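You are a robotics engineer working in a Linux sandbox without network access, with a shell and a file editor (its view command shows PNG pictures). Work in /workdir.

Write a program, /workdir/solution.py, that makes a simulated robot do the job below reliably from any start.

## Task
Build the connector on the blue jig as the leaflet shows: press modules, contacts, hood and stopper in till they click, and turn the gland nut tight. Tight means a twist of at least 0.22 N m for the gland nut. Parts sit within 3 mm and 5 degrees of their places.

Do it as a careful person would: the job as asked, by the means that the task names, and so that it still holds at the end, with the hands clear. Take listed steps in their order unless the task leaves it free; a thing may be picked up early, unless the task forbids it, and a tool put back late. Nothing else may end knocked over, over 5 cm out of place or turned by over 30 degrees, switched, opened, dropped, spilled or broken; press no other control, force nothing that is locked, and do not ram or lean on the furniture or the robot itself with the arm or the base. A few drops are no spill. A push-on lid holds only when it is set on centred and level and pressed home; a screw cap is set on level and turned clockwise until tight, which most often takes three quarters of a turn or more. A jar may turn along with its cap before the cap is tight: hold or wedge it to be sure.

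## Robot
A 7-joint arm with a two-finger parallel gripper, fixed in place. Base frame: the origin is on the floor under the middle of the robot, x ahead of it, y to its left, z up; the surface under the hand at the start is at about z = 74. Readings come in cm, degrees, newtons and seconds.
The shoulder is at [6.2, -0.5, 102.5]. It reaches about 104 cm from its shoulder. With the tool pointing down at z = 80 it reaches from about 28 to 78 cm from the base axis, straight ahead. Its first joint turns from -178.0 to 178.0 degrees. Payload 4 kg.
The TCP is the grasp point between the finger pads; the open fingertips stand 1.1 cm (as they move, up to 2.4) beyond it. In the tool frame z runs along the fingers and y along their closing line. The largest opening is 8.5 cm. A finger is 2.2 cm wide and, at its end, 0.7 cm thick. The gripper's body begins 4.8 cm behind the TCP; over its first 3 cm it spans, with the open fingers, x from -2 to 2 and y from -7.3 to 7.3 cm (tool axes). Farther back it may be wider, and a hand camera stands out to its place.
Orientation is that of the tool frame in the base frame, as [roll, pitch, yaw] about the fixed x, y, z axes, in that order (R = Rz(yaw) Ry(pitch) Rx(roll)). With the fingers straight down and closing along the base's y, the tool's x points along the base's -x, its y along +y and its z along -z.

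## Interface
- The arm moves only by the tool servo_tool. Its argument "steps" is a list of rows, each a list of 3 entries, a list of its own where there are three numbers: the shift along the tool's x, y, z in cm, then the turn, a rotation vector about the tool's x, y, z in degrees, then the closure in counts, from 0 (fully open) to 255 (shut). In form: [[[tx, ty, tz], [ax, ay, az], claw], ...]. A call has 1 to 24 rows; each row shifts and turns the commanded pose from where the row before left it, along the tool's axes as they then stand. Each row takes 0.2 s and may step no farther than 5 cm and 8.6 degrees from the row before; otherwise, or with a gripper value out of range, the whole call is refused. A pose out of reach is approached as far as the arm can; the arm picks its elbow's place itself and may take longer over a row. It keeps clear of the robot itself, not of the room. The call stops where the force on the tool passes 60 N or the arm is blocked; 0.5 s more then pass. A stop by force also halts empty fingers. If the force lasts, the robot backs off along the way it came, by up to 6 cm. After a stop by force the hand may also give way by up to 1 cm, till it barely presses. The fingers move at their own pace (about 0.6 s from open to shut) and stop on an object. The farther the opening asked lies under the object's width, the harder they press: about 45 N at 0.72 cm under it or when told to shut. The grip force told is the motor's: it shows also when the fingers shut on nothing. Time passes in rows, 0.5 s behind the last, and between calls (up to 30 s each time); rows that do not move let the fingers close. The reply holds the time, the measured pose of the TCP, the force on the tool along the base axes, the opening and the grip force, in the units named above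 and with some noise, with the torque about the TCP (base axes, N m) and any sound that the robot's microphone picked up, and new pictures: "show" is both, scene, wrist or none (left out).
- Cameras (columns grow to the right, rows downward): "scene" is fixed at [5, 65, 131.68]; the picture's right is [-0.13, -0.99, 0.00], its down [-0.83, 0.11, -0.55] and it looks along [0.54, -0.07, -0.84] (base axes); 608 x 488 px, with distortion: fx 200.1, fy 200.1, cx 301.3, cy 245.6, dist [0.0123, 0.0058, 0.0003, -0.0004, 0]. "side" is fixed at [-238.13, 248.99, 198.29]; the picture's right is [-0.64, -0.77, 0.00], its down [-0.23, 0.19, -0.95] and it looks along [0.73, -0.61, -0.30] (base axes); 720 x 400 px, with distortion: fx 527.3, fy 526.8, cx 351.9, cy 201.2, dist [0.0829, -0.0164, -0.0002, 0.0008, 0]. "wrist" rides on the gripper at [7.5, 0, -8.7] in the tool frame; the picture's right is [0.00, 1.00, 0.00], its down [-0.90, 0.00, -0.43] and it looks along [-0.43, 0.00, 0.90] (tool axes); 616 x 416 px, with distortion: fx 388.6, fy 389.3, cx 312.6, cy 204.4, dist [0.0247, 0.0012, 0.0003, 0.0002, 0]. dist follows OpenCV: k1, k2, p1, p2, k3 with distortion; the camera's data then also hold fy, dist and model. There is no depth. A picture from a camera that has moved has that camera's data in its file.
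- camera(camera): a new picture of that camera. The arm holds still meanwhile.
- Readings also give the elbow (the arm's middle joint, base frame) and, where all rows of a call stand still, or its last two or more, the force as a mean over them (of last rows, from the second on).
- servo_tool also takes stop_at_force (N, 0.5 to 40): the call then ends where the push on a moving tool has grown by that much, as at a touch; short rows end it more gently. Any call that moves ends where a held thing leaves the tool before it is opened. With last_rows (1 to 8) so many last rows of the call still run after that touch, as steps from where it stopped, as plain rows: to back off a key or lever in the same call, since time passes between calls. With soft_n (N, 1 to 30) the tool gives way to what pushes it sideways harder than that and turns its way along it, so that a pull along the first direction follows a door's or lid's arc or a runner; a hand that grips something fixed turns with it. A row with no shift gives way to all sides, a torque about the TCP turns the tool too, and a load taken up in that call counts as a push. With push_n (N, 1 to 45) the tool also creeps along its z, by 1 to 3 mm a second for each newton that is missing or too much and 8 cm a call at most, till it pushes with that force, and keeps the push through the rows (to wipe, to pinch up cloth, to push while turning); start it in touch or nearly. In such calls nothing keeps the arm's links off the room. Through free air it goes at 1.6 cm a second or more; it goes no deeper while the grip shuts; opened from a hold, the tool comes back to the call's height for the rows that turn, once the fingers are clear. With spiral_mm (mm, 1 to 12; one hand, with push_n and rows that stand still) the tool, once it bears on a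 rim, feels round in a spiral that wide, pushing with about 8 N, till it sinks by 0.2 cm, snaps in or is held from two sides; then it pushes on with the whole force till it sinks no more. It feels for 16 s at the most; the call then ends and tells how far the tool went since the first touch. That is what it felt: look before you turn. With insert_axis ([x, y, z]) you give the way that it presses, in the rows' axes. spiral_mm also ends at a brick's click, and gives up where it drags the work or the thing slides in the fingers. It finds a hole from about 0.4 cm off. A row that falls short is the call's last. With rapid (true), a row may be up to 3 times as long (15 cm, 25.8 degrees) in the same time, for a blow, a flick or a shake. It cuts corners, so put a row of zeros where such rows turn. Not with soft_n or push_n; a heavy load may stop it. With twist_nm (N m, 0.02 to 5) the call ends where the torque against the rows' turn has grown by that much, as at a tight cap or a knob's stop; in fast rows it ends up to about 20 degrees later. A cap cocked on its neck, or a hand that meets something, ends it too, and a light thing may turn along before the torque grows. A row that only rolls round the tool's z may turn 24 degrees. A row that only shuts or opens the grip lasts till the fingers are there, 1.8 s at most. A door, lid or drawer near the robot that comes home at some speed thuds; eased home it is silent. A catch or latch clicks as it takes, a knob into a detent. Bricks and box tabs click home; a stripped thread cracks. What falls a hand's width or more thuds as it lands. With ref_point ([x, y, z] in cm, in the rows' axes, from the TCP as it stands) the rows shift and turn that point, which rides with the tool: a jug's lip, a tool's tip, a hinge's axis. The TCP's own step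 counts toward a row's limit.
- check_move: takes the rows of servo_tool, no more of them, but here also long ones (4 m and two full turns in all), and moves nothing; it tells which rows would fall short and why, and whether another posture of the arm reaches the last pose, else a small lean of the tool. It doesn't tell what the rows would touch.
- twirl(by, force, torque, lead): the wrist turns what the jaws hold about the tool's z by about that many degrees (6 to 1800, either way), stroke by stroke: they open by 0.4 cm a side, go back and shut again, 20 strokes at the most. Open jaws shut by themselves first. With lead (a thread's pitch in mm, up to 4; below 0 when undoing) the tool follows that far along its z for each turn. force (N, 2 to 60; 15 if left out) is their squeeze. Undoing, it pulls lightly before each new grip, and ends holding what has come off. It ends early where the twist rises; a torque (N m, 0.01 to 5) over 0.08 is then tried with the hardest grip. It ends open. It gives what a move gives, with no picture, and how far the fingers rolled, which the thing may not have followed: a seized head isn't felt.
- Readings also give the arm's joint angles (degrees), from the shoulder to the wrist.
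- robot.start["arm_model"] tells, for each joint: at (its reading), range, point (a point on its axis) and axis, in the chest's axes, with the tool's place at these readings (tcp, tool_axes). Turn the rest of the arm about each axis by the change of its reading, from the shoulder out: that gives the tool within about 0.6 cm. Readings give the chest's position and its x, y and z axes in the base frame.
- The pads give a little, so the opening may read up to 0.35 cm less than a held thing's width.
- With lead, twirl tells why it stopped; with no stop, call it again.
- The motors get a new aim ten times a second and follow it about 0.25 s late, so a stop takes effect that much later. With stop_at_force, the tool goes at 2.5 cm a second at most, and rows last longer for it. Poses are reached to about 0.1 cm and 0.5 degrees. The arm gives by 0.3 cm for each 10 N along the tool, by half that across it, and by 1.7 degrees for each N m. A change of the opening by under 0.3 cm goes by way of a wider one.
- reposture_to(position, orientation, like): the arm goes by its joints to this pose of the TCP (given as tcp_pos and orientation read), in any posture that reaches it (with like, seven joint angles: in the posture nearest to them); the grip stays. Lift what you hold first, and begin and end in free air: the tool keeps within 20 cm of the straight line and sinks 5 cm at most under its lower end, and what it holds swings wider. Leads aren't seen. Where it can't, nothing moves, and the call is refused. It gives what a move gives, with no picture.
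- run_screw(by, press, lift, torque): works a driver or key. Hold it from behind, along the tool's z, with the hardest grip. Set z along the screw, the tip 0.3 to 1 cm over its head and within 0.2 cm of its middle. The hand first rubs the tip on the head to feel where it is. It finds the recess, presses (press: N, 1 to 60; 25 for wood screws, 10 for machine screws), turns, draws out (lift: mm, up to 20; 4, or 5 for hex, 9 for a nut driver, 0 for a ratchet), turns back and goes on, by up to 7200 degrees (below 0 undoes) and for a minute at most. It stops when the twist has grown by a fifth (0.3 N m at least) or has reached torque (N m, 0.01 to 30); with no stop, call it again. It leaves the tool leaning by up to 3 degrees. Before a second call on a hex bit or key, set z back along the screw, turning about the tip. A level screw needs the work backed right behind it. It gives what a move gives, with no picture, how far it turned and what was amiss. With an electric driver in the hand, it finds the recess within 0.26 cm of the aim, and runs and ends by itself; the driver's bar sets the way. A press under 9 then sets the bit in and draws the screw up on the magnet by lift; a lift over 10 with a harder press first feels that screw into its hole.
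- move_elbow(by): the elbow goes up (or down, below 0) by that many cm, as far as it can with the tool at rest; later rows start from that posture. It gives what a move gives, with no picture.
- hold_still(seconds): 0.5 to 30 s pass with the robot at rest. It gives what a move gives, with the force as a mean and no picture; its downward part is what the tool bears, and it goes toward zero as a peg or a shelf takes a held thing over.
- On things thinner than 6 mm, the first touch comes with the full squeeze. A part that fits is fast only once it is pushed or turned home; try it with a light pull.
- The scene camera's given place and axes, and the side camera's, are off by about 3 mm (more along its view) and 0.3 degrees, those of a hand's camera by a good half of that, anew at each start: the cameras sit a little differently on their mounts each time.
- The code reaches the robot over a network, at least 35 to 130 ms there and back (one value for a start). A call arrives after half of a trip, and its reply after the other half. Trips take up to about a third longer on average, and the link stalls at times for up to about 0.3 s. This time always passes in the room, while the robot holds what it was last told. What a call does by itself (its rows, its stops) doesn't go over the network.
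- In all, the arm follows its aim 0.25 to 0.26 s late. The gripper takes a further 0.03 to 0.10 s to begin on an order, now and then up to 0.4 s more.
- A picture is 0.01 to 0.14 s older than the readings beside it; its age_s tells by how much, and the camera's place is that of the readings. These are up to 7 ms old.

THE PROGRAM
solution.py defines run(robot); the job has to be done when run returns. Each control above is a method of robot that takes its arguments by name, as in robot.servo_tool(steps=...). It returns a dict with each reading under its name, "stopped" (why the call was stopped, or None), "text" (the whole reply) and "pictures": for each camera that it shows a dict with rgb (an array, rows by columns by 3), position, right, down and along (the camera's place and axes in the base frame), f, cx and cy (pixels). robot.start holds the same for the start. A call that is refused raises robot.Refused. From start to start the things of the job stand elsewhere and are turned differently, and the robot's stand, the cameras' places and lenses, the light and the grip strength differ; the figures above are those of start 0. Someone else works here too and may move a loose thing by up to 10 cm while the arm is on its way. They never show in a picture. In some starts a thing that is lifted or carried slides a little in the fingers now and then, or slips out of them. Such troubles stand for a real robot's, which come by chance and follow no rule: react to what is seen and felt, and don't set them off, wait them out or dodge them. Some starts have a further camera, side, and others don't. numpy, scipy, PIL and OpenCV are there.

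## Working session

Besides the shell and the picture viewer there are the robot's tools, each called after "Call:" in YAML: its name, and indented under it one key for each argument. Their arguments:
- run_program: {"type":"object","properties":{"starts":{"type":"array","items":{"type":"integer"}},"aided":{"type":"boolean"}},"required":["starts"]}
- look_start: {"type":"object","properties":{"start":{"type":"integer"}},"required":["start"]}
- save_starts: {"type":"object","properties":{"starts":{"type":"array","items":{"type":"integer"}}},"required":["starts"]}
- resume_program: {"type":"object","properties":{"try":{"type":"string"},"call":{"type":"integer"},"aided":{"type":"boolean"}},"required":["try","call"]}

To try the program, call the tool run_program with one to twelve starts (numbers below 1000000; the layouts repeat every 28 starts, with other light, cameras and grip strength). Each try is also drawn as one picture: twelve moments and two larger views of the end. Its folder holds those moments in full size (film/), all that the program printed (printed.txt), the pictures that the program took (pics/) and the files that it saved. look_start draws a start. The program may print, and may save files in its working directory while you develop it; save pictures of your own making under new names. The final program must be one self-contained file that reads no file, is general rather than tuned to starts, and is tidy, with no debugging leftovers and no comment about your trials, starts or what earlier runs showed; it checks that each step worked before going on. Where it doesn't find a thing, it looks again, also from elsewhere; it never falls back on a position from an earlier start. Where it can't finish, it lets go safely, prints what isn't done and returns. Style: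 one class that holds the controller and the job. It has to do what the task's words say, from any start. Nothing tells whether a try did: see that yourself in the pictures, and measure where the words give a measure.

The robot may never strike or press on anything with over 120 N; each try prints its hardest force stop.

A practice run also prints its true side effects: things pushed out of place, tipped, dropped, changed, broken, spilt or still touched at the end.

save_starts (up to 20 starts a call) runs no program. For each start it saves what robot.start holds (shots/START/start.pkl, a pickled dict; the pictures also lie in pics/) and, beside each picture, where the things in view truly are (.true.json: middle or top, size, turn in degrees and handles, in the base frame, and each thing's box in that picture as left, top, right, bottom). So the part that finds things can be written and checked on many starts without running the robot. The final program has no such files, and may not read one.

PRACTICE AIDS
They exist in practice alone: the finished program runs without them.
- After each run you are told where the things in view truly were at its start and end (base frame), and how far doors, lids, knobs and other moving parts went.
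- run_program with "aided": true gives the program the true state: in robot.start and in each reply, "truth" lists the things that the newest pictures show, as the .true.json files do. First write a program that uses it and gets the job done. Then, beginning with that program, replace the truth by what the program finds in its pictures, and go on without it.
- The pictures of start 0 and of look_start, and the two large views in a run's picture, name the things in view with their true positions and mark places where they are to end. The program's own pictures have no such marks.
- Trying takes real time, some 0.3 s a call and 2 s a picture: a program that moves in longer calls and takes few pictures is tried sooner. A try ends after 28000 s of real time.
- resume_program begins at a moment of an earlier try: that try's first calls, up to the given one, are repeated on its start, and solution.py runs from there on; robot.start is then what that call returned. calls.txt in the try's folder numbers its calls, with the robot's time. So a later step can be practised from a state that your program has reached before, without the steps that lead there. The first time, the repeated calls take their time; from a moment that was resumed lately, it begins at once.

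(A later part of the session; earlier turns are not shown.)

```bash
cd /workdir && cat src/p2_move.py
```

```text
    # ---------------------------------------------------------------- the arm

    def take(self, reply):
        """Notes down a reply's readings."""
        self.reading = reply
        self.tool = shift(*reply["tcp_pos"])
        self.tool[:3, :3] = Rotation.from_euler("xyz", reply["orientation"], degrees=True).as_matrix()
        self.clicked |= any(word in str(reply.get("heard")) for word in ("snap", "click"))
        return reply

    def forward(self, joints):
        """The tool's pose at these joint angles, with a point on each joint's axis and the axes."""
        pose, points, axes = self.chest, [], []
        for angle, at, point, axis in zip(joints, self.arm["at"], self.arm["point"], self.arm["axis"]):
            point, axis = np.array(point), np.array(axis)
            points.append(carry(pose, point))
            axes.append(pose[:3, :3] @ axis)
            link = turn(*axis * (angle - at))
            link[:3, 3] = point - link[:3, :3] @ point
            pose = pose @ link
        tool = shift(*self.arm["tcp"])
        tool[:3, :3] = np.array(self.arm["tool_axes"]).T
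        return pose @ tool, np.array(points), np.array(axes)

    def azimuth(self, point):
        return heading(point - self.shoulder)

    def solve(self, pose, strict=True):
        """Joint angles with the elbow up for a pose; None where it is too near the arm's limits."""
        _, points, _ = self.forward(self.arm["at"])
        wrist = carry(pose, -UP * np.linalg.norm(points[5] - carry(self.chest, np.array(self.arm["tcp"]))))
        stretch = np.linalg.norm(points[3] - points[1]) + np.linalg.norm(points[5] - points[3])
        span = np.linalg.norm(wrist - points[1])
        if strict and (span > stretch - 1.0 or np.linalg.norm((wrist - self.shoulder)[:2]) < 17):
            return None
        swing = self.azimuth(wrist)
        joints = np.array([swing, 25, 0, 85, 0, 60, wrap(heading(pose[:3, 1]) + 90 - swing)])
        moving = [0, 1, 3, 4, 5, 6]
        for _ in range(40):
            tool, points, axes = self.forward(joints)
            error = np.r_[pose[:3, 3] - tool[:3, 3], 30 * cv2.Rodrigues((pose @ inverse(tool))[:3, :3])[0].ravel()]
            if np.linalg.norm(error) < 0.05:
                break
            slopes = np.r_[np.cross(axes, tool[:3, 3] - points).T, 30 * axes.T][:, moving]
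            step = np.degrees(np.linalg.solve(slopes.T @ slopes + np.eye(6), slopes.T @ error))
            joints[moving] += step * min(1, 25 / np.abs(step).max())
        joints[6] = wrap(joints[6])
        low, high = np.array(self.arm["range"]).T
        fits = np.all((joints > low + 6) & (joints < high - 6)) and abs(joints[6]) < 155 and joints[5] > 15
        return joints if not strict or (fits and np.linalg.norm(error) < 0.2) else None

    def send(self, poses, **options):
        """Runs the tool through poses, one row each. Returns why it stopped, if it did."""
        rows, last = [], self.tool
        for pose in poses:
            step = inverse(last) @ pose
            rows.append([step[:3, 3].round(4).tolist(), turn_of(step).round(4).tolist(), self.claw])
            last = pose
        for first in range(0, len(rows), 24):
            if self.take(self.robot.servo_tool(steps=rows[first:first + 24], **options))["stopped"]:
                break
        return self.reading["stopped"]

    def line(self, goal, pace=2.0, **options):
        """A straight move of pace cm a row."""
        start = self.tool
        spin = turn_of(inverse(start) @ goal)
        count = int(max(apart(start, goal) / pace, np.linalg.norm(spin) / 7)) + 1
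        way = goal[:3, 3] - start[:3, 3]
        poses = [shift(*way * t) @ start @ turn(*spin * t) for t in np.arange(1, count + 1) / count]
        return self.send(poses, **options)

    def sink(self, goal, heights, point=(0, 0, 2), slack=0.08, way=UP):
        """Comes in by way of these heights over a pose, and makes up for the sideways miss of a point on the tool."""
        for height in heights:
            if self.line(shift(*height * way) @ goal, 1.0):
                raise Trouble("stopped on the way down: " + self.reading["stopped"])
        for _ in range(2):
            miss = carry(goal, np.array(point)) - carry(self.tool, np.array(point))
            miss -= (miss @ way) * way
            if np.linalg.norm(miss) < slack:
                break
            self.line(shift(*0.6 * miss) @ self.tool)

    def over(self, goal, way=UP):
        return (self.tool - goal)[:3, 3] @ way

    def lower(self, goal, short, force, pace, way=UP):
        """Straight on till the tool is that short of a pose, or the push has grown to a force. Returns if it has."""
        return bool(self.line(shift(*(short - self.over(goal, way)) * way) @ self.tool, pace, stop_at_force=force))

    def lift(self, height):
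        if self.line(shift(z=height) @ self.tool, 1.2):
            raise Trouble("stopped on the way up: " + self.reading["stopped"])

    def open_to(self, opening, move=True):
        self.claw = round(np.interp(opening, (0, 1.0, 1.8, 3.55, 5.21, 6.85, 8.5), (255, 225, 200, 150, 100, 50, 0)))
        if move:
            self.send([self.tool])

    # ---------------------------------------------------------------- keeping clear

    def hand_points(self, opening, load=None):
        """Balls (x, y, z, radius) in the tool frame that stand for the hand and the part it carries."""
        tip, half = fingertip(opening), opening / 2
        balls = []
        for sign in (-1, 1):
            for back, across, out, radius in ((0.25, 0.85, 0.25, 0.25), (0.25, 0.85, 0.5, 0.25),
                                              *((h, 0.75, 0.35, 0.35) for h in (0.9, 1.6, 2.3, 3.0)),
                                              *((h, 0.5, 0.85, 0.45) for h in (1.1, 1.8, 2.5, 3.2)),
                                              (3.9, 0.8, 1.4, 0.6), (4.5, 1.35, 0.7, 0.6), (5.1, 0.8, 2.55, 0.65),
                                              (5.6, 1.35, 0.6, 0.6), (6.3, 0.8, 2.5, 0.65), (7.5, 0.8, 2.4, 0.8)):
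                balls += [(x, sign * (half + out), tip - back, radius) for x in (-across, 0, across)]
        balls += [(x, y, -6.3, 1.3) for x in (-0.8, 0.8) for y in (-2.5, 0, 2.5)]
        balls += [(0, y, -8.5, 2.0) for y in (-4.6, 4.6)]
        balls += [(0, 0, z, 4.2) for z in (-10.5, -13, -15, -17, -20, -23, -27)] + [(0, 0, -31, 5.5)]
        balls += [(8.2, y, -9.7, 2.4) for y in (-0.6, 0.6)] + [(5, 0, -11.5, 1.8)]
        balls += [(5.6, y, -15.3, 2.4) for y in (-3, 0, 3)]
        balls += [(-4.5, y, z, 1.6) for y in (-1, 1) for z in (-9.1, -11.4)]
        if load:
            balls += [(*point, 0) for point in carry(load.grip, skin(load.kind))]
        return np.array(balls)

    def clearance(self, poses, opening, without=(), load=None):
        """The least gap between the hand at these poses and anything known."""
        balls = self.hand_points(opening, load)
        points = np.array([carry(pose, balls[:, :3]) for pose in poses])
        gaps = self.gap(self.room + self.bodies(without), points, 10.0)
        if "leaflet" in self.things:
            gaps = np.minimum(gaps, self.gap(self.bodies(set(self.things) - {"leaflet"}), points, 10.0) - 0.6)
        return np.min(gaps - balls[:, 3])

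    def joint_path(self, start, goal):
        """Poses along the joints' straight way between two poses, easing in and out."""
        first, last = self.solve(start, strict=False), self.solve(goal, strict=False)
        dense = [self.forward(first + (last - first) * t)[0] for t in np.linspace(0, 1, 13)]
        rows = max(max(apart(a, b) / 4.2, np.linalg.norm(turn_of(inverse(a) @ b)) / 7.5)
                   for a, b in zip(dense, dense[1:])) * 12
        pace = np.ones(int(rows) + 3)
        pace[[0, -1]] = 0.4
        return [self.forward(first + (last - first) * t)[0] for t in (np.cumsum(pace) / pace.sum())[:-1]] + [goal]

    def height(self, pose):
        """How far the lowest point of the hand and its load is over the table."""
        balls = self.hand_points(self.reading["grip_width"], self.held)
        return np.min(carry(pose, balls[:, :3])[:, 2] - balls[:, 3]) - self.table_z

    def raised(self, pose, rise, pull=0.0, aside=0.0):
        """The pose lifted, set aside, and drawn in by pull or by what the arm's reach asks."""
        outward = unit((pose[:3, 3] - self.shoulder) * (1, 1, 0))
        lifted = shift(*max(rise, 0) * UP + aside * np.cross(UP, outward)) @ pose
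        for way in sorted(range(-30, 16, 2), key=lambda way: abs(way + pull)):
            if self.solve(shift(*outward * way) @ lifted) is not None:
                return shift(*outward * way) @ lifted
        return pose

    def travel(self, goal):
        """Goes to a pose in free air by a way that keeps clear of everything known."""
        opening = self.reading["grip_width"] if self.held else max(self.reading["grip_width"], 8.5 - self.claw / 31)
        ends = [self.tool, goal]
        need = min(self.clearance(ends, opening, load=self.held) - 0.2, 1.5)
        ways = list(product(((0, 0), (10, 0), (-10, 0), (0, 10), (0, -10)),
                            ((12, 0), (18, 0), (12, 10), (18, 10), (18, 20), (30, 6), (30, 20))))
        if np.linalg.norm((goal - self.tool)[:2, 3]) < 13:
            ways.insert(0, ((), (0, 0)))
        best = None
        for asides, (height, pull) in ways:
            stops = [self.raised(end, height - self.height(end), pull, aside) for end, aside in zip(ends, asides)]
            poses = [pose for a, b in zip([self.tool] + stops, stops + [goal]) if np.abs(a - b).max() > 1e-3
                     for pose in self.joint_path(a, b)]
            if not poses:
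                return
            middle = [pose for pose in poses if min(apart(pose, end) for end in ends) > 7]
            spare = self.clearance(poses, opening, load=self.held) - need
            if middle:
                spare = min(spare, self.clearance(middle, opening, load=self.held) / 3 - 1)
            if best is None or spare > best[0]:
                best = spare, poses
            if spare >= 0:
                break
        if best[0] < -0.7:
            raise Trouble("no clear way")
        if self.send(best[1]):
            raise Trouble("stopped on the way: " + self.reading["stopped"])
        if apart(self.tool, goal) > 0.6:
            self.line(goal)
        ideal = self.forward(self.solve(self.tool, strict=False))[1][3]
        if np.linalg.norm(ideal - self.reading["elbow"]) > 12:
            self.take(self.robot.move_elbow(by=float(ideal[2] - self.reading["elbow"][2] + 0.5)))

    # ---------------------------------------------------------------- taking stock

    def overlook(self, azimuth):
        """A picture from high up, to which the arm goes by its joints."""
        pose = shift(*self.shoulder[:2], self.table_z + 45) @ turn(z=azimuth) @ shift(x=47) @ turn(y=-38) @ DOWN
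        angles = Rotation.from_matrix(pose[:3, :3]).as_euler("xyz", degrees=True)
        try:
            self.take(self.robot.reposture_to(position=pose[:3, 3].tolist(), orientation=angles.tolist(),
                                              like=self.solve(pose, strict=False).tolist()))
        except self.robot.Refused:
            self.travel(pose)
        return self.snap()

    def table_points(self, view):
        """Points at the table's height that show its colour."""
        line = np.arange(-100, 100, 0.5)
        points = np.stack(np.meshgrid(line, line, [self.table_z]), -1).reshape(-1, 3) + (*self.shoulder[:2], 0)
        mask = cv2.morphologyEx(np.uint8(self.shade(view, "table")), cv2.MORPH_OPEN, np.ones((7, 7))) > 0
        return points[self.lookup(mask & view.free, self.project(view, points))]

    def sweep(self):
        """Sweeps the camera along the table from high up."""
        start = min(self.azimuth(self.tool[:3, 3]), MAST_AZIMUTH)
        self.line(shift(z=max(0, self.table_z + 36 - self.tool[2, 3])) @ self.tool, 3)
        views = [self.overlook(start)]
        if self.table is None:
            self.set_balance(views, "yellow")
        points = self.table_points(views[0])
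        if len(points) < 200:
            raise Trouble("no table under the hand")
        for way, limit in ((1, MAST_AZIMUTH), (-1, -120)):
            azimuth = start
            while way * (limit - azimuth) > 6:
                beyond = way * wrap(heading((points - self.shoulder).T) - azimuth)
                if np.sum(beyond > 19) < 20:
                    break
                azimuth += way * min(25, abs(limit - azimuth))
                views.append(self.overlook(azimuth))
                points = np.r_[points, self.table_points(views[-1])]
        if self.table is None:
            self.set_balance(views, "table")
            self.note_table(points)
        return views

    def set_balance(self, views, colour):
        """Takes the colour cast out of the pictures, by the table's colour."""
        tint = np.median(np.concatenate([view.image[self.shade(view, colour)] for view in views]), axis=0)
        self.balance = TABLE_TINT * tint[0] / tint
        for view in views:
            view.shades = {}

    def note_table(self, points):
        """Notes down the table and the walls behind and beside it."""
        middle, size, angle = cv2.minAreaRect(points[:, :2].astype(np.float32))
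        angle += 90 * (size[0] > size[1])
        away = self.azimuth(np.r_[middle, 0])
        self.table = shift(*middle, self.table_z) @ turn(z=away + wrap(angle - away, 180))
        self.table_size = np.sort(size)
        depth, half = self.table_size / 2
        self.room = [(self.table, [box(depth, half, -5, 0), box(10, 150, -70, 31, depth + 10.5),
                                   box(10, 150, -70, 200, depth + 21), box(150, 10, -70, 200, y=-half - 18.5)])]
```

```bash
cd /workdir && sed -n 1,330p src/p3_job.py
```

```text
    def look_at(self, point, far=24, swing=0, slant=0, bearing=0):
        """A picture of a point from about that far. The hand is swung round the upright and slanted toward the
        robot, or toward a bearing beside it."""
        wishes = product((0, 6, 14), range(-120, 121, 30), range(-30, 41, 10))
        for more, yaw, tilt in sorted(wishes, key=lambda w: w[0] / 6 + abs(w[1] - swing) / 50 + abs(w[2] - slant) / 14):
            eye = shift(*point) @ turn(z=self.azimuth(point) + bearing) @ turn(y=-tilt) @ shift(z=far + more)
            pose = eye @ turn(z=yaw) @ turn(y=-20) @ DOWN @ shift(*-self.mount[:3, 3])
            sight = np.linspace(point, eye[:3, 3], 20)[3:]
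            if (self.solve(pose) is not None and self.clearance([pose], 8.5, load=self.held) > 3
                    and self.gap(self.bodies(set(self.things) - {"leaflet"}), sight).min() > 1):
                self.travel(pose)
                return self.snap()
        raise Trouble("no place to look from")

    def middle(self, name):
        thing = self.things[name]
        if name in self.astray or name != "leaflet" and not is_upright(thing.pose):
            return carry(thing.pose, UP * top(thing.kind) / 2)
        return carry(thing.pose, UP * thing.kind.spots[0, 2])

    def looks(self, name):
        """Near pictures of a thing where it is taken to be; of a big one from two sides."""
        wishes = [(27, -50, 20), (27, 50, -10)] if is_big(self.things[name].kind) else [(22, 0, 0)]
        return [self.look_at(self.middle(name), *wish) for wish in wishes]

    def look_round(self, point, far):
        return [self.look_at(point, far, *wish) for wish in ((-30, 30, 60), (0, -30, 0), (30, 30, -60))]

    def searches(self, name):
        """Pictures in which to seek a thing, ever farther afield, with the place and the radius to seek it in."""
        if name in self.things:
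            point = self.middle(name)
            if name not in self.astray:
                yield self.looks(name), point, 14
            yield self.look_round(point, 32), point, 15
        yield self.sweep(), None, 120
        depth, half = self.table_size / 2
        for point in carry(self.table, grid((-depth / 2, depth / 2), np.linspace(10 - half, half - 10, 5), 0)):
            if self.gap(self.bodies(set(self.things) - {"leaflet"}), point) > 3:
                yield [self.look_at(point, 34)], point, 18

    def locate(self, name):
        """Finds a thing afresh, and returns near pictures of it."""
        if not self.held:
            self.open_to(8.5, move=False)
        fallen = name in self.astray
        for views, point, radius in self.searches(name):
            if not self.find(views, name, point, radius, fallen):
                continue
            if fallen or point is None or np.linalg.norm(self.middle(name) - point) > 3:
                views = self.look_round(self.middle(name), 23 + 4 * is_big(self.things[name].kind)) if fallen \
                    else self.looks(name)
                if not self.find(views, name, self.middle(name), 4, fallen):
                    continue
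            for other in {"housing", "hood"} & set(self.things) - {name}:
                if apart(self.things[other].pose, self.things[name].pose) < 16:
                    self.find(views, other, self.middle(other), 4)
            self.astray.discard(name)
            return views
        self.things.pop(name, None)
        if sort_of(name) in FITTINGS:
            self.astray.add(name)
        raise Trouble(f"the {name} is not to be found")

    def take_stock(self):
        """Finds the things on the table and sets the camera's place on the hand right."""
        views = self.sweep()
        if not self.find(views, "leaflet") and not self.find(self.sweep(), "leaflet"):
            raise Trouble("the leaflet is not to be found")
        if not self.find(views, "jig"):
            self.locate("jig")
        self.find_parts(views)
        self.calibrate()
        for name in set(self.things) - {"jig"}:
            thing = self.things[name]
            near = self.showing(views, thing.kind, thing.pose)
            thing.pose = self.refine(near, name, thing.pose, self.bodies([name]))[0]
        return self.read_leaflet(views)

    def find_parts(self, views):
        """Seeks the parts, and the wooden stands where the parts that belong on them are."""
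        for stand, names in (("rest", ("hood", "housing", "gasket")), ("block", COLOURS)):
            places = [self.middle(name) for name in names if self.find(views, name)]
            if places:
                self.find(views, stand, np.median(places, axis=0), 14)
        for name in ("nut", "grommet", "stopper"):
            self.find(views, name)

    def calibrate(self):
        """Fits the jig and the camera's place on the hand together, in pictures from all round."""
        for _ in range(3):
            wishes = (27, -90, 0), (21, 0, 30), (20, 0, -20), (27, 90, 0)
            views = [self.look_at(self.middle("jig"), *wish) for wish in wishes]
            jig, mount = self.things["jig"], self.mount
            result = self.fit(views, [(jig.kind, jig.pose)], (1, 1, 0.04, 0, 0, 5), self.bodies(["jig"]),
                              (18, 12, 8, 5, 3, 2, 2), mount_spread=(0.3, 0.3, 0.4, 0.3, 0.3, 0.3))
            if result.match > 0.7:
                jig.pose = result.motion @ jig.pose
                self.table_z = self.table[2, 3] = jig.pose[2, 3]
                return
            self.mount = mount
            self.locate("jig")
        raise Trouble("the jig cannot be measured")

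    def read_leaflet(self, views):
        """The order of the modules in the leaflet's fourth picture, from the jig's -x end."""
        sheet = self.things["leaflet"].pose
        patch = grid((-0.2, 0, 0.2), (-0.25, 0, 0.25), 0)
        spots = np.c_[MODULE_SPOTS, np.zeros(4)][:, None] + patch
        for attempt in range(3):
            best = 0, ()
            for view, offset in product(views, grid(np.arange(-0.4, 0.5, 0.2), np.arange(-0.8, 0.9, 0.2), 0)):
                pixels = self.project(view, carry(sheet, spots + offset))
                share = {colour: self.lookup(self.shade(view, ALIKE.get(colour, (colour,))[0]), pixels).mean(1)
                         for colour in COLOURS}
                for order in permutations(COLOURS):
                    best = max(best, (np.prod([share[colour][k] for k, colour in enumerate(order)]), order))
            if best[0] > 0.3:
                return best[1]
            views = [self.look_at(carry(sheet, spots[1, 4]), 28, 30 * attempt, 40)]
        raise Trouble("the leaflet cannot be read")

    def contacts(self):
        return [name for name in self.things if sort_of(name) == "contact"]

    def find_contacts(self):
        """Notes down the contacts that stand in the block's holes; if it sees none, it looks from nearer."""
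        for name in self.contacts():
            del self.things[name]
        views = self.locate("block")
        kind, line = KINDS["contact"], (np.arange(4) - 1.5) * CONTACT_PITCH
        block = self.things["block"].pose
        for _ in range(2):
            for k, hole in enumerate(grid(line, line, kind.levels[0])):
                pose, others = block @ shift(*hole), self.bodies()
                result = self.fit(views, [(kind, pose)], (0.3, 0.3, 0, 0, 0, 0), others)
                pose = result.motion @ pose
                if result.match > 0.5 and result.share > 0.25 and self.colour_share(views, kind, pose, others) > 0.4:
                    self.things[f"contact {k}"] = SimpleNamespace(kind=kind, pose=pose)
            if self.contacts():
                return
            views = [self.look_at(point, 22) for point in carry(block, grid((-5, 5), (-5, 5), BLOCK_TOP))]

    # ---------------------------------------------------------------- taking parts up

    def grasps(self, name):
        """Ways to take a part, the handiest first, each with the fingertips' pose on it and the tool's roll."""
        fitting, part = FITTINGS[sort_of(name)], self.things[name].pose
        holds, leans = (fitting.holds, LEANS) if is_upright(part) else (fitting.side_holds, range(-135, 136, 9))
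        grasps = []
        for rank, hold in enumerate(holds):
            for yaw, lean in product(hold.yaws, [lean for lean in leans if abs(lean) <= hold.lean]):
                tips = shift(z=hold.low + 1.1 * abs(np.sin(np.radians(lean)))) @ turn(z=yaw) @ turn(y=-lean)
                for roll in ROLLS:
                    axes = part @ tips @ turn(x=roll)
                    slant = np.degrees(np.arccos(min(axes[2, 2], 1)))
                    if slant < MOST_SLANT and abs(axes[2, 1]) < 0.5:
                        swing = wrap(heading(axes[:3, 1]) - 90 - self.azimuth(part[:3, 3]))
                        cost = (2 * rank + 4 * self.misses.count((name, hold)) + max(abs(lean), slant) / 8
                                + abs(roll) / 2.5 + abs(swing) / 200 + 3 * abs(axes[2, 1]) * (slant > 30))
                        grasps.append(SimpleNamespace(cost=cost, hold=hold, yaw=yaw, lean=lean, roll=roll, tips=tips))
        return sorted(grasps, key=lambda grasp: grasp.cost)

    def reach_for(self, name, grasp):
        """Works a grasp out for a part where it is. Returns the hand's way to it, or None if there is no room."""
        part, width = self.things[name].pose, grasp.hold.width
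        back = DOWN @ shift(z=-fingertip(width))
        goal = part @ grasp.tips @ turn(x=grasp.roll) @ back
        deeper = 0.0
        if not is_upright(part):
            deeper = min(0.6, self.clearance([shift(z=0.5) @ goal], width, [name]) - 0.67)
            if deeper + 1.1 * abs(goal[2, 0]) < 0.22:
                return None
        tips = inverse(part) @ shift(z=-deeper) @ part @ grasp.tips
        grasp.hand, grasp.approach = tips @ back, tips @ turn(x=grasp.roll) @ back
        grasp.grip, goal = inverse(grasp.hand), part @ grasp.approach
        grasp.way = UP if is_upright(part) else -goal[:3, 2]
        poses = [shift(*far * grasp.way) @ goal for far in (0, 1, 2, LIFT)] + [shift(z=LIFT) @ goal]
        if self.clearance(poses, width + 1.4, [name]) < 0.13 or any(self.solve(poses[k]) is None for k in (0, -1)):
            return None
        return poses

    def plan(self, name, seat):
        """Chooses how to hold a part where it is; if it can be, so that it can also be set on its seat."""
        best, settings, kind = None, {}, self.things[name].kind
        for grasp in self.grasps(name):
            if best and grasp.cost >= best.cost - 0.3:
                break
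            poses = self.reach_for(name, grasp)
            if not poses:
                continue
            grasp.name, grasp.kind = name, kind
            grasp.cost += 2 * max(0, 1 - self.clearance(poses, grasp.hold.width + 1.4, [name, "block", "rest"]))
            if seat:
                key = grasp.hold, grasp.lean, grasp.yaw * bool(kind.period)
                if key not in settings:
                    settings[key] = self.plan_setting(grasp, seat)
                grasp.cost += settings[key].cost if settings[key] else 12
            best = grasp if not best or grasp.cost < best.cost else best
        if not best:
            raise Trouble(f"no way to hold the {name}")
        return best

    def plan_setting(self, load, seat):
        """The best turn for a held part on its seat, and how far short of the seat the fingers have to stop."""
        fitting = FITTINGS[sort_of(load.name)]
        options = []
        for yaw in np.subtract(fitting.yaws, 0 if load.kind.period else load.yaw):
            pose = self.things["jig"].pose @ shift(*seat) @ turn(z=yaw) @ load.hand
            roll = wrap(heading(pose[:3, 1]) + 90 - self.azimuth(pose[:3, 3]))
            backdrop = carry(inverse(self.table), pose[:3, 3] - 1.1 * (seat[2] + 7) * pose[:3, 0])
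            dark = load.kind.colour == "black" and np.any(np.abs(backdrop[:2]) > self.table_size / 2)
            options.append((abs(roll) / 200 + 0.5 * dark, yaw, pose))
        best, others = None, set(self.things) - {"jig"}

        def is_clear(pose, z):
            return self.clearance([shift(z=z) @ pose], load.hold.width + 0.7, others) > 0.04

        for cost, yaw, pose in sorted(options, key=lambda option: option[0]):
            above = shift(z=fitting.mouth + 3) @ pose
            if (best and cost >= best.cost) or abs(load.lean) > MOST_SLANT or not is_clear(pose, fitting.stands):
                continue
            room = self.clearance([pose, above], load.hold.width + 1, [load.name, "jig"])
            if room > 0.5 and self.solve(pose) is not None and self.solve(above) is not None:
                short = next((z for z in np.arange(-0.7, fitting.stands, 0.1) if is_clear(pose, z)), fitting.stands)
                cost += max(0, short - 1.2) + max(0, 2.5 - room)
                if not best or cost < best.cost:
                    best = SimpleNamespace(cost=cost, yaw=yaw, short=short)
        return best

    def track(self, name, views, spread=0.4):
        """Fits a thing to new pictures where it is taken to be. Returns whether it is there."""
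        thing, others = self.things[name], self.bodies([name])
        leans = 1.5 if 0.87 < thing.pose[2, 2] < 0.9995 else 0
        spin = 3 if thing.kind.period or not is_upright(thing.pose) else 0
        result = self.fit(views, [(thing.kind, thing.pose)], (spread, spread, 0.1 * leans, leans, leans, spin), others,
                          (14, 9, 5, 3, 2), frame=shift(*thing.pose[:3, 3]))
        pose = result.motion @ thing.pose
        if result.match < 0.5 or self.colour_share(views, thing.kind, pose, others) < 0.45:
            return False
        thing.pose = pose
        return True

    def hover(self, name, seat):
        """Brings the open hand over a part and measures it there. Returns the grasp and its depth."""
        for _ in range(3):
            load = self.plan(name, seat)
            part = self.things[name].pose
            goal = part @ load.approach
            tips = carry(goal, grid((-1.1, 1.1), (-load.hold.width / 2, load.hold.width / 2), fingertip(load.hold.width)))
            depth = np.max(carry(part, skin(load.kind)) @ load.way) - np.min(tips @ load.way)
            self.open_to(min(load.hold.width + 1.4, 8.5), move=False)
            far = depth + 2.5 + 2 * is_big(load.kind)
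            self.travel(self.raised(shift(*far * load.way) @ goal, 0))
            if self.track(name, [self.snap()]):
                return load, depth
            if not is_upright(part):
                self.astray.add(name)
            elif sort_of(name) == "contact":
                self.find_contacts()
                break
            self.locate(name)
        raise Trouble(f"the {name} is not where it was")

    def pick(self, name, seat=None):
        """Takes a part up."""
        if name not in self.things or name in self.astray or name in ("housing", "hood"):
            self.locate(name)
        load, depth = self.hover(name, seat)
        goal = self.things[name].pose @ load.approach
        self.misses.append((name, load.hold))
        self.sink(goal, (depth + 0.6,), slack=0.2, way=load.way)
        if self.lower(goal, 0.1, 6, 0.35, load.way) and self.over(goal, load.way) > 0.3:
            raise Trouble(f"the fingers touched something beside the {name}")
        self.misses.pop()
        self.sink(goal, (), slack=0.12, way=load.way)
        miss = inverse(self.tool) @ goal
        self.open_to(0)
        if abs(self.reading["grip_width"] - load.hold.width) > 0.4:
            raise Trouble(f"the fingers did not shut on the {name}")
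        load.grip = load.taken = shift(miss[0, 3], 0, miss[2, 3]) @ turn(y=turn_of(miss)[1]) @ inverse(load.hand)
        del self.things[name]
        self.held = load
        self.lift(LIFT)
        self.check_grip()

    def holds(self):
        gone = "left the tool" in str(self.reading["stopped"])
        return self.reading["grip_width"] > 0.7 * self.held.hold.width - 0.2 and not gone

    def check_grip(self):
        if not self.holds():
            raise Trouble(f"the {self.held.name} has left the fingers")

    def check_hold(self):
        """Takes a picture and measures how the part lies in the fingers, where it may have slid down and swung."""
        self.check_grip()
        load, view = self.held, self.snap()
        frame, best = self.tool @ shift(z=1.5), (0.5, self.tool @ load.taken)
        loose = abs(load.lean) > 32
        starts = [(0, 0), *product((0.4, 0.8, 1.2, 1.6), (0, -6, 6))]
        for drop, swing in starts + [(0.2, swing) for swing in (8, -8, 16, -16, 24, -24) if loose]:
            pose = shift(z=-drop) @ frame @ turn(y=swing) @ inverse(frame) @ self.tool @ load.taken
            spread = (0.2 if loose else 0.05, 0.05, 0.3, 0, 3 if drop or loose else 1, 0)
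            result = self.fit([view], [(load.kind, pose)], spread, [], in_hand=True, frame=frame)
            best = max(best, (result.match - 0.1 * bool(drop), result.motion @ pose), key=lambda pair: pair[0])
            if best[0] > 0.8:
                break
        load.grip = inverse(self.tool) @ best[1]
        return view

    # ---------------------------------------------------------------- setting parts in

    def measure_assembly(self, view, hover):
        """Measures the assembly past the part in the hand, from where that hides it least."""
        jig = self.things["jig"]

        def shown(pose):
            trial = SimpleNamespace(**{**vars(view), "tool": pose})
            points, _, outward, _ = self.contour(trial, jig.kind, jig.pose)
            return self.in_sight(trial, points + 0.06 * outward, self.bodies(), view.free).sum()

        if not is_big(self.held.kind) and self.track("jig", [view], 0.3):
            return True
        poses = [shift(*hover[:3, 1] * side + (0, 0, up)) @ hover
                 for side, up in ((8, 1), (-8, 1), (11, 6), (-11, 6), (7, 12), (-7, 12))]
        poses = [pose for pose in poses if self.solve(pose) is not None
                 and self.clearance([pose], self.reading["grip_width"], load=self.held) > 1.5]
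        for pose in sorted(poses, key=lambda pose: apart(pose, hover) - shown(pose) / 3)[:2]:
            self.travel(pose)
```

```bash
cd /workdir && sed -n 330,640p src/p3_job.py
```

```text
            self.travel(pose)
            if self.track("jig", [self.snap()], 0.3):
                return True
        return False

    def bring(self, seat):
        """Carries the held part over its seat and measures both. Returns the plan for setting it."""
        load, fitting = self.held, FITTINGS[sort_of(self.held.name)]
        for _ in range(3):
            setting = self.plan_setting(load, seat)
            if not setting:
                raise Trouble(f"no way to set the {load.name}")
            height = max(fitting.mouth, top(self.kinds["jig"]) - seat[2]) + 2.5
            hover = shift(z=height) @ self.seated(seat, setting.yaw)
            self.travel(hover)
            if self.measure_assembly(self.check_hold(), hover):
                if apart(self.tool, hover) > 2:
                    self.travel(hover)
                    self.check_hold()
                return setting
            self.locate("jig")
        raise Trouble("the assembly cannot be measured")

    def seated(self, seat, yaw):
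        """The tool's pose when the held part is on its seat."""
        return self.things["jig"].pose @ shift(*seat) @ turn(z=yaw) @ inverse(self.held.grip)

    def let_go(self):
        load = self.held
        self.open_to(load.hold.width + 0.7)
        self.things[load.name] = SimpleNamespace(kind=load.kind, pose=self.tool @ load.grip)
        self.held = None

    def free_place(self):
        """A pose in which to set the held part on the table, so that it is easy to take up again:
        upright if it can stand so, else on its side."""
        load, opening = self.held, self.held.hold.width + 1.4
        lean = np.degrees(np.arctan2(load.grip[0, 2], -load.grip[2, 2]))
        tilts = [tilt for tilt in ((90, -90, 0) if sort_of(load.name) == "contact" else (0, 90, -90))
                 if abs(lean - tilt) < MOST_SLANT + 5]
        size = np.abs(skin(load.kind)[:, :2]).max()
        places = carry(self.table, grid(*(np.arange(size + 4 - half, half - size - 4, 2) for half in self.table_size / 2), 0))
        room = self.gap(self.bodies(), places + 0.7 * UP, 20.0) - size
        costs = np.linalg.norm(places - self.tool[:3, 3], axis=1) - 6 * np.minimum(room, 7)
        for tilt, k in product(tilts, [k for k in np.argsort(costs) if room[k] > 2][:40]):
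            for yaw in (0, 45, -45, 90, -90, 135, -135, 180):
                poses = [shift(*places[k]) @ turn(z=self.azimuth(places[k]) + yaw) @ turn(y=-slant) @ DOWN
                         for slant in (lean - tilt, -tilt / 2)]
                poses[1] = shift(z=2.5) @ poses[1]
                poses[0] = shift(z=-self.height(poses[0])) @ poses[0]
                above = [shift(z=LIFT) @ pose for pose in poses]
                if all(self.solve(pose) is not None for pose in poses + above) and self.clearance(above, opening) > 2:
                    return poses[0]
        raise Trouble(f"no place to put the {load.name} down")

    def put_down(self):
        """Sets the held part on a free place on the table."""
        name = self.held.name
        self.travel(shift(z=LIFT) @ self.free_place())
        self.check_hold()
        goal = self.free_place()
        self.travel(shift(z=1.5) @ goal)
        self.lower(goal, -0.6, 3, 0.2)
        self.let_go()
        self.line(self.tool @ shift(z=-top(self.things[name].kind) - 0.5), 1.0)
        self.astray.add(name)

    def insert(self, seat):
        """Sets the held part in, as far as the fingers can follow it, and lets go of it."""
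        load, fitting = self.held, FITTINGS[sort_of(self.held.name)]
        setting = self.bring(seat)
        goal = self.seated(seat, setting.yaw)
        unslid = self.things["jig"].pose @ shift(*seat) @ load.hand
        force = 16 if fitting.clicks else 8
        self.sink(goal, (fitting.mouth + 1.1, fitting.mouth + 0.45), load.grip[:3, 3])
        self.clicked = False
        touched = self.lower(unslid, setting.short + 0.15, force, 0.22)
        if touched and not self.clicked and self.over(goal) > fitting.stands + 0.15:
            self.send([self.tool] * 8, push_n=force, insert_axis=(-self.tool[2, :3]).tolist(), spiral_mm=4)
            if not self.clicked and self.over(goal) > fitting.stands + 0.5:
                raise Trouble(f"the {load.name} does not go in")
        self.let_go()

    def hand_over(self, point, opening, roll=0):
        """The upright tool's pose with its fingertips at a point; roll is counted from the arm's own direction."""
        return shift(*point) @ turn(z=self.azimuth(point) + roll) @ DOWN @ shift(z=-fingertip(opening))

    def press(self, name, seat, force):
        """Presses a part down with the shut fingers. Returns how far it is still over its seat."""
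        part = self.things[name]
        crown = carry(self.things["jig"].pose, np.add(seat, (0, 0, top(part.kind))))
        goal = self.hand_over(crown, 0, heading(self.tool[:3, 1]) + 90 - self.azimuth(crown))
        start = max(part.pose[2, 3] + top(part.kind) - crown[2], 0) + 0.9
        self.lift(start + 0.3 - self.over(goal))
        self.open_to(0)
        self.sink(goal, (start,), slack=0.15)
        self.lower(goal, -1.2, force, 0.2)
        left = self.over(goal)
        part.pose = self.things["jig"].pose @ shift(*seat) @ shift(z=left)
        self.lift(2)
        return left

    def lies_on(self, name, seat, view):
        """Whether a picture from above shows a part in its place, or so little over it that it stands by itself."""
        self.track("jig", [view], 0.3)
        kind, stands, others = self.things[name].kind, FITTINGS[sort_of(name)].stands, self.bodies([name])
        for height in np.arange(0, stands, 1.0):
            pose = self.things["jig"].pose @ shift(*seat) @ shift(z=height)
            result = self.fit([view], [(kind, pose)], (0.1, 0.1, 0.3, 1, 1, 0.5), others, (4, 3, 2))
            if (result.match > 0.6 and np.all(np.abs(result.change) < (0.25, 0.25, 0.8, 2.8, 2.8, 2))
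                    and self.colour_share([view], kind, result.motion @ pose, others) > 0.45):
                self.things[name].pose = result.motion @ pose
                return True
        return False

    def tighten(self, seat):
        """Turns the nut clockwise, stroke by stroke, till it has twice stood up to the twist asked for."""
        hold = FITTINGS["nut"].holds[0]
        point = carry(self.things["jig"].pose, np.add(seat, (0, 0, hold.low)))
        for first, count in ((96, 24), (130, 12), (-34, 12)):
            stroke = [self.hand_over(point, hold.width, first - 8 * k) for k in range(count + 1)]
            if self.clearance(stroke, hold.width + 1.2, ["jig", "nut"]) > 1:
                break
        else:
            raise Trouble("no room to turn the nut")
        if self.tool[2, 2] > -0.995 or apart(self.tool, stroke[0]) > 2:
            self.lift(LIFT)
            self.travel(shift(z=LIFT) @ stroke[0])
        for _ in range(300 // count):
            self.open_to(hold.width + 1.2, move=False)
            self.roll_to(stroke[0])
            self.open_to(0)
            if abs(self.reading["grip_width"] - hold.width) > 0.4:
                raise Trouble("the fingers did not shut on the nut")
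            resists = self.send(stroke[1:], push_n=8, twist_nm=0.4 * NUT_TWIST)
            self.open_to(hold.width + 1.2)
            if resists and self.twist(stroke[0], hold) and self.twist(stroke[0], hold):
                self.lift(LIFT)
                return
        raise Trouble("the nut does not get tight")

    def roll_to(self, pose):
        """Rolls the open hand about its own axis, the way that keeps the wrist in its range, and comes to a pose."""
        rolls = [wrap(heading(tool[:3, 1]) + 90 - self.azimuth(pose[:3, 3])) for tool in (self.tool, pose)]
        turns = np.linspace(rolls[0] - rolls[1], 0, int(abs(rolls[0] - rolls[1]) / 22) + 2)
        self.line(pose @ turn(z=-turns[0]))
        if self.send([self.tool @ turn(z=turns[0] - angle) for angle in turns[1:]]):
            raise Trouble("stopped while turning back: " + self.reading["stopped"])
        self.sink(pose, (), slack=0.1)

    def twist(self, pose, hold):
        """Takes a fresh grip on the nut and turns it slowly. Returns whether the twist rose to what is asked."""
        self.roll_to(pose)
        self.open_to(0)
        stopped = self.send([self.tool @ turn(z=2 * k) for k in range(1, 25)], push_n=8, twist_nm=NUT_TWIST)
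        self.open_to(hold.width + 1.2)
        return bool(stopped) and "torque" in stopped

    def make_fast(self, name, seat):
        """Brings a part that stands in its place home, and checks that it is."""
        if name == "nut":
            self.tighten(seat)
            seat = np.subtract(seat, (0, 0, NUT_TRAVEL))
            home = abs(self.press(name, seat, 6)) < 0.4
        elif name == "grommet":
            home = abs(self.press(name, seat, 10)) < 0.25
        elif not FITTINGS[sort_of(name)].clicks:
            self.lift(4)
            self.open_to(8.5, move=False)
            self.lift(3)
            home = self.lies_on(name, seat, self.snap())
        elif self.clicked:
            self.lift(top(self.things[name].kind) + 0.5)
            home = True
        else:
            for force in (22, 35):
                level = abs(self.press(name, seat, force)) < 0.4
                home = level and self.clicked
                if home:
                    break
            if level and not home and self.fitted[-1][0] == "gasket":
                self.turn_housing(name)
                return
        if not home:
            self.astray.add(name)
            raise Trouble(f"the {name} is not home")
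        del self.things[name]
        self.fitted.append((name, seat))
        self.note_assembly()

    def note_assembly(self):
        kind = KINDS["jig"]
        for name, seat in self.fitted:
            kind = joined(kind, KINDS[sort_of(name)], seat)
        self.kinds["jig"] = self.things["jig"].kind = kind

    # ---------------------------------------------------------------- the job

    def steps(self, order):
        """The leaflet's steps as parts and their seats in the jig's frame."""
        cells = [(k - 1.5) * CELL_PITCH for k in range(4)]
        return [("housing", (0, 0, JIG_TOP)), ("gasket", (0, 0, 3.8)),
                *((colour, (x, 0, 2.0)) for colour, x in zip(order, cells)),
                *(("contact", (x, y, 4.4)) for x in cells for y in (-HOLE_Y, HOLE_Y)),
                ("hood", (0, 0, 4.5)), ("grommet", (0, 0, 10.95)), ("nut", (0, 0, 12.1)), ("stopper", (0, 0, 12.55))]

    def turn_housing(self, module):
        """The cells are keyed, and the housing looks the same from both sides. A first module that goes all the way
        in without a click shows it to be the wrong way round: the parts come off, to be fitted anew."""
        self.turns += 1
        if self.turns > 2:
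            raise Trouble(f"the {module} module does not click")
        print("The first module does not click: turning the housing round.")
        self.keep_trying(self.set_aside, module)
        for _ in range(2):
            name, seat = self.fitted.pop()
            self.note_assembly()
            pose = self.things["jig"].pose @ shift(*seat) @ turn(z=180)
            self.things[name] = SimpleNamespace(kind=KINDS[name], pose=pose)
            if name == "gasket":
                self.keep_trying(self.set_aside, name)

    def set_aside(self, name):
        if not self.held:
            self.pick(name)
        self.put_down()

    def next_contact(self):
        """The contact to fit next: one that has fallen, else the nearest."""
        fallen = [name for name in self.astray if sort_of(name) == "contact"]
        if not fallen and not self.contacts():
            self.find_contacts()
        names = fallen or sorted(self.contacts(), key=lambda name: apart(self.things[name].pose, self.tool))
        if not names:
            self.astray.add("contact")
        return names[0] if names else "contact"

    def has_landed(self, name, seat):
        """Whether a part that may have fallen near its seat stands in its place."""
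        point = carry(self.things["jig"].pose, np.add(seat, (0, 0, top(KINDS[sort_of(name)]))))
        if name not in self.astray or name not in self.things or np.linalg.norm((self.middle(name) - point)[:2]) > 4:
            return False
        self.open_to(8.5, move=False)
        if not self.lies_on(name, seat, self.look_at(point, 22, 0, 10)):
            return False
        self.astray.discard(name)
        self.travel(self.hand_over(point + 5 * UP, 8.5))
        return True

    def do_step(self, sort, seat):
        """Takes a part, sets it on its seat and makes it fast. One that lies awkwardly is first put down elsewhere."""
        name = self.held.name if self.held else self.next_contact() if sort == "contact" else sort
        if not self.has_landed(name, seat):
            for _ in range(3):
                if not self.held:
                    self.pick(name, seat)
                if self.plan_setting(self.held, seat):
                    break
                self.put_down()
            else:
                raise Trouble(f"no way to set the {name}")
            self.insert(seat)
        self.make_fast(name, seat)

    def keep_trying(self, action, *arguments):
        for attempt in range(1, 7):
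            try:
                return action(*arguments)
            except Trouble as trouble:
                print(f"Trouble: {trouble}")
                self.back_off(put_down=attempt % 2 == 0)
        raise Defeat(f"the {arguments[0]} could not be fitted")

    def back_off(self, put_down):
        """Draws the hand up after a mishap, and notes a part that has left it."""
        if self.held and not self.holds():
            name = self.held.name
            self.let_go()
            self.things[name].pose[2, 3] = self.table_z + self.floor(name, self.things[name].pose[:3, 3])
            self.astray.add(name)
        elif not self.held and self.claw == 255 and self.reading["grip_width"] > 0.3:
            self.open_to(min(self.reading["grip_width"] + 1, 8.5))
        self.line(shift(z=np.clip(14 - self.height(self.tool), 0, 5)) @ self.tool, 1.0)
        if self.held and put_down:
            try:
                self.put_down()
            except Trouble:
                self.back_off(put_down=False)

    def build(self):
        """Does the whole job, and ends with the hand empty and clear."""
        steps = self.steps(COLOURS)
        try:
            steps = self.steps(self.take_stock())
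            while len(self.fitted) < len(steps):
                self.keep_trying(self.do_step, *steps[len(self.fitted)])
            print("The connector is built.")
        except (Trouble, Defeat, self.robot.Refused) as trouble:
            print(f"Giving up: {trouble}. Not fitted:", ", ".join(name for name, _ in steps[len(self.fitted):]))
        self.back_off(put_down=True)
```

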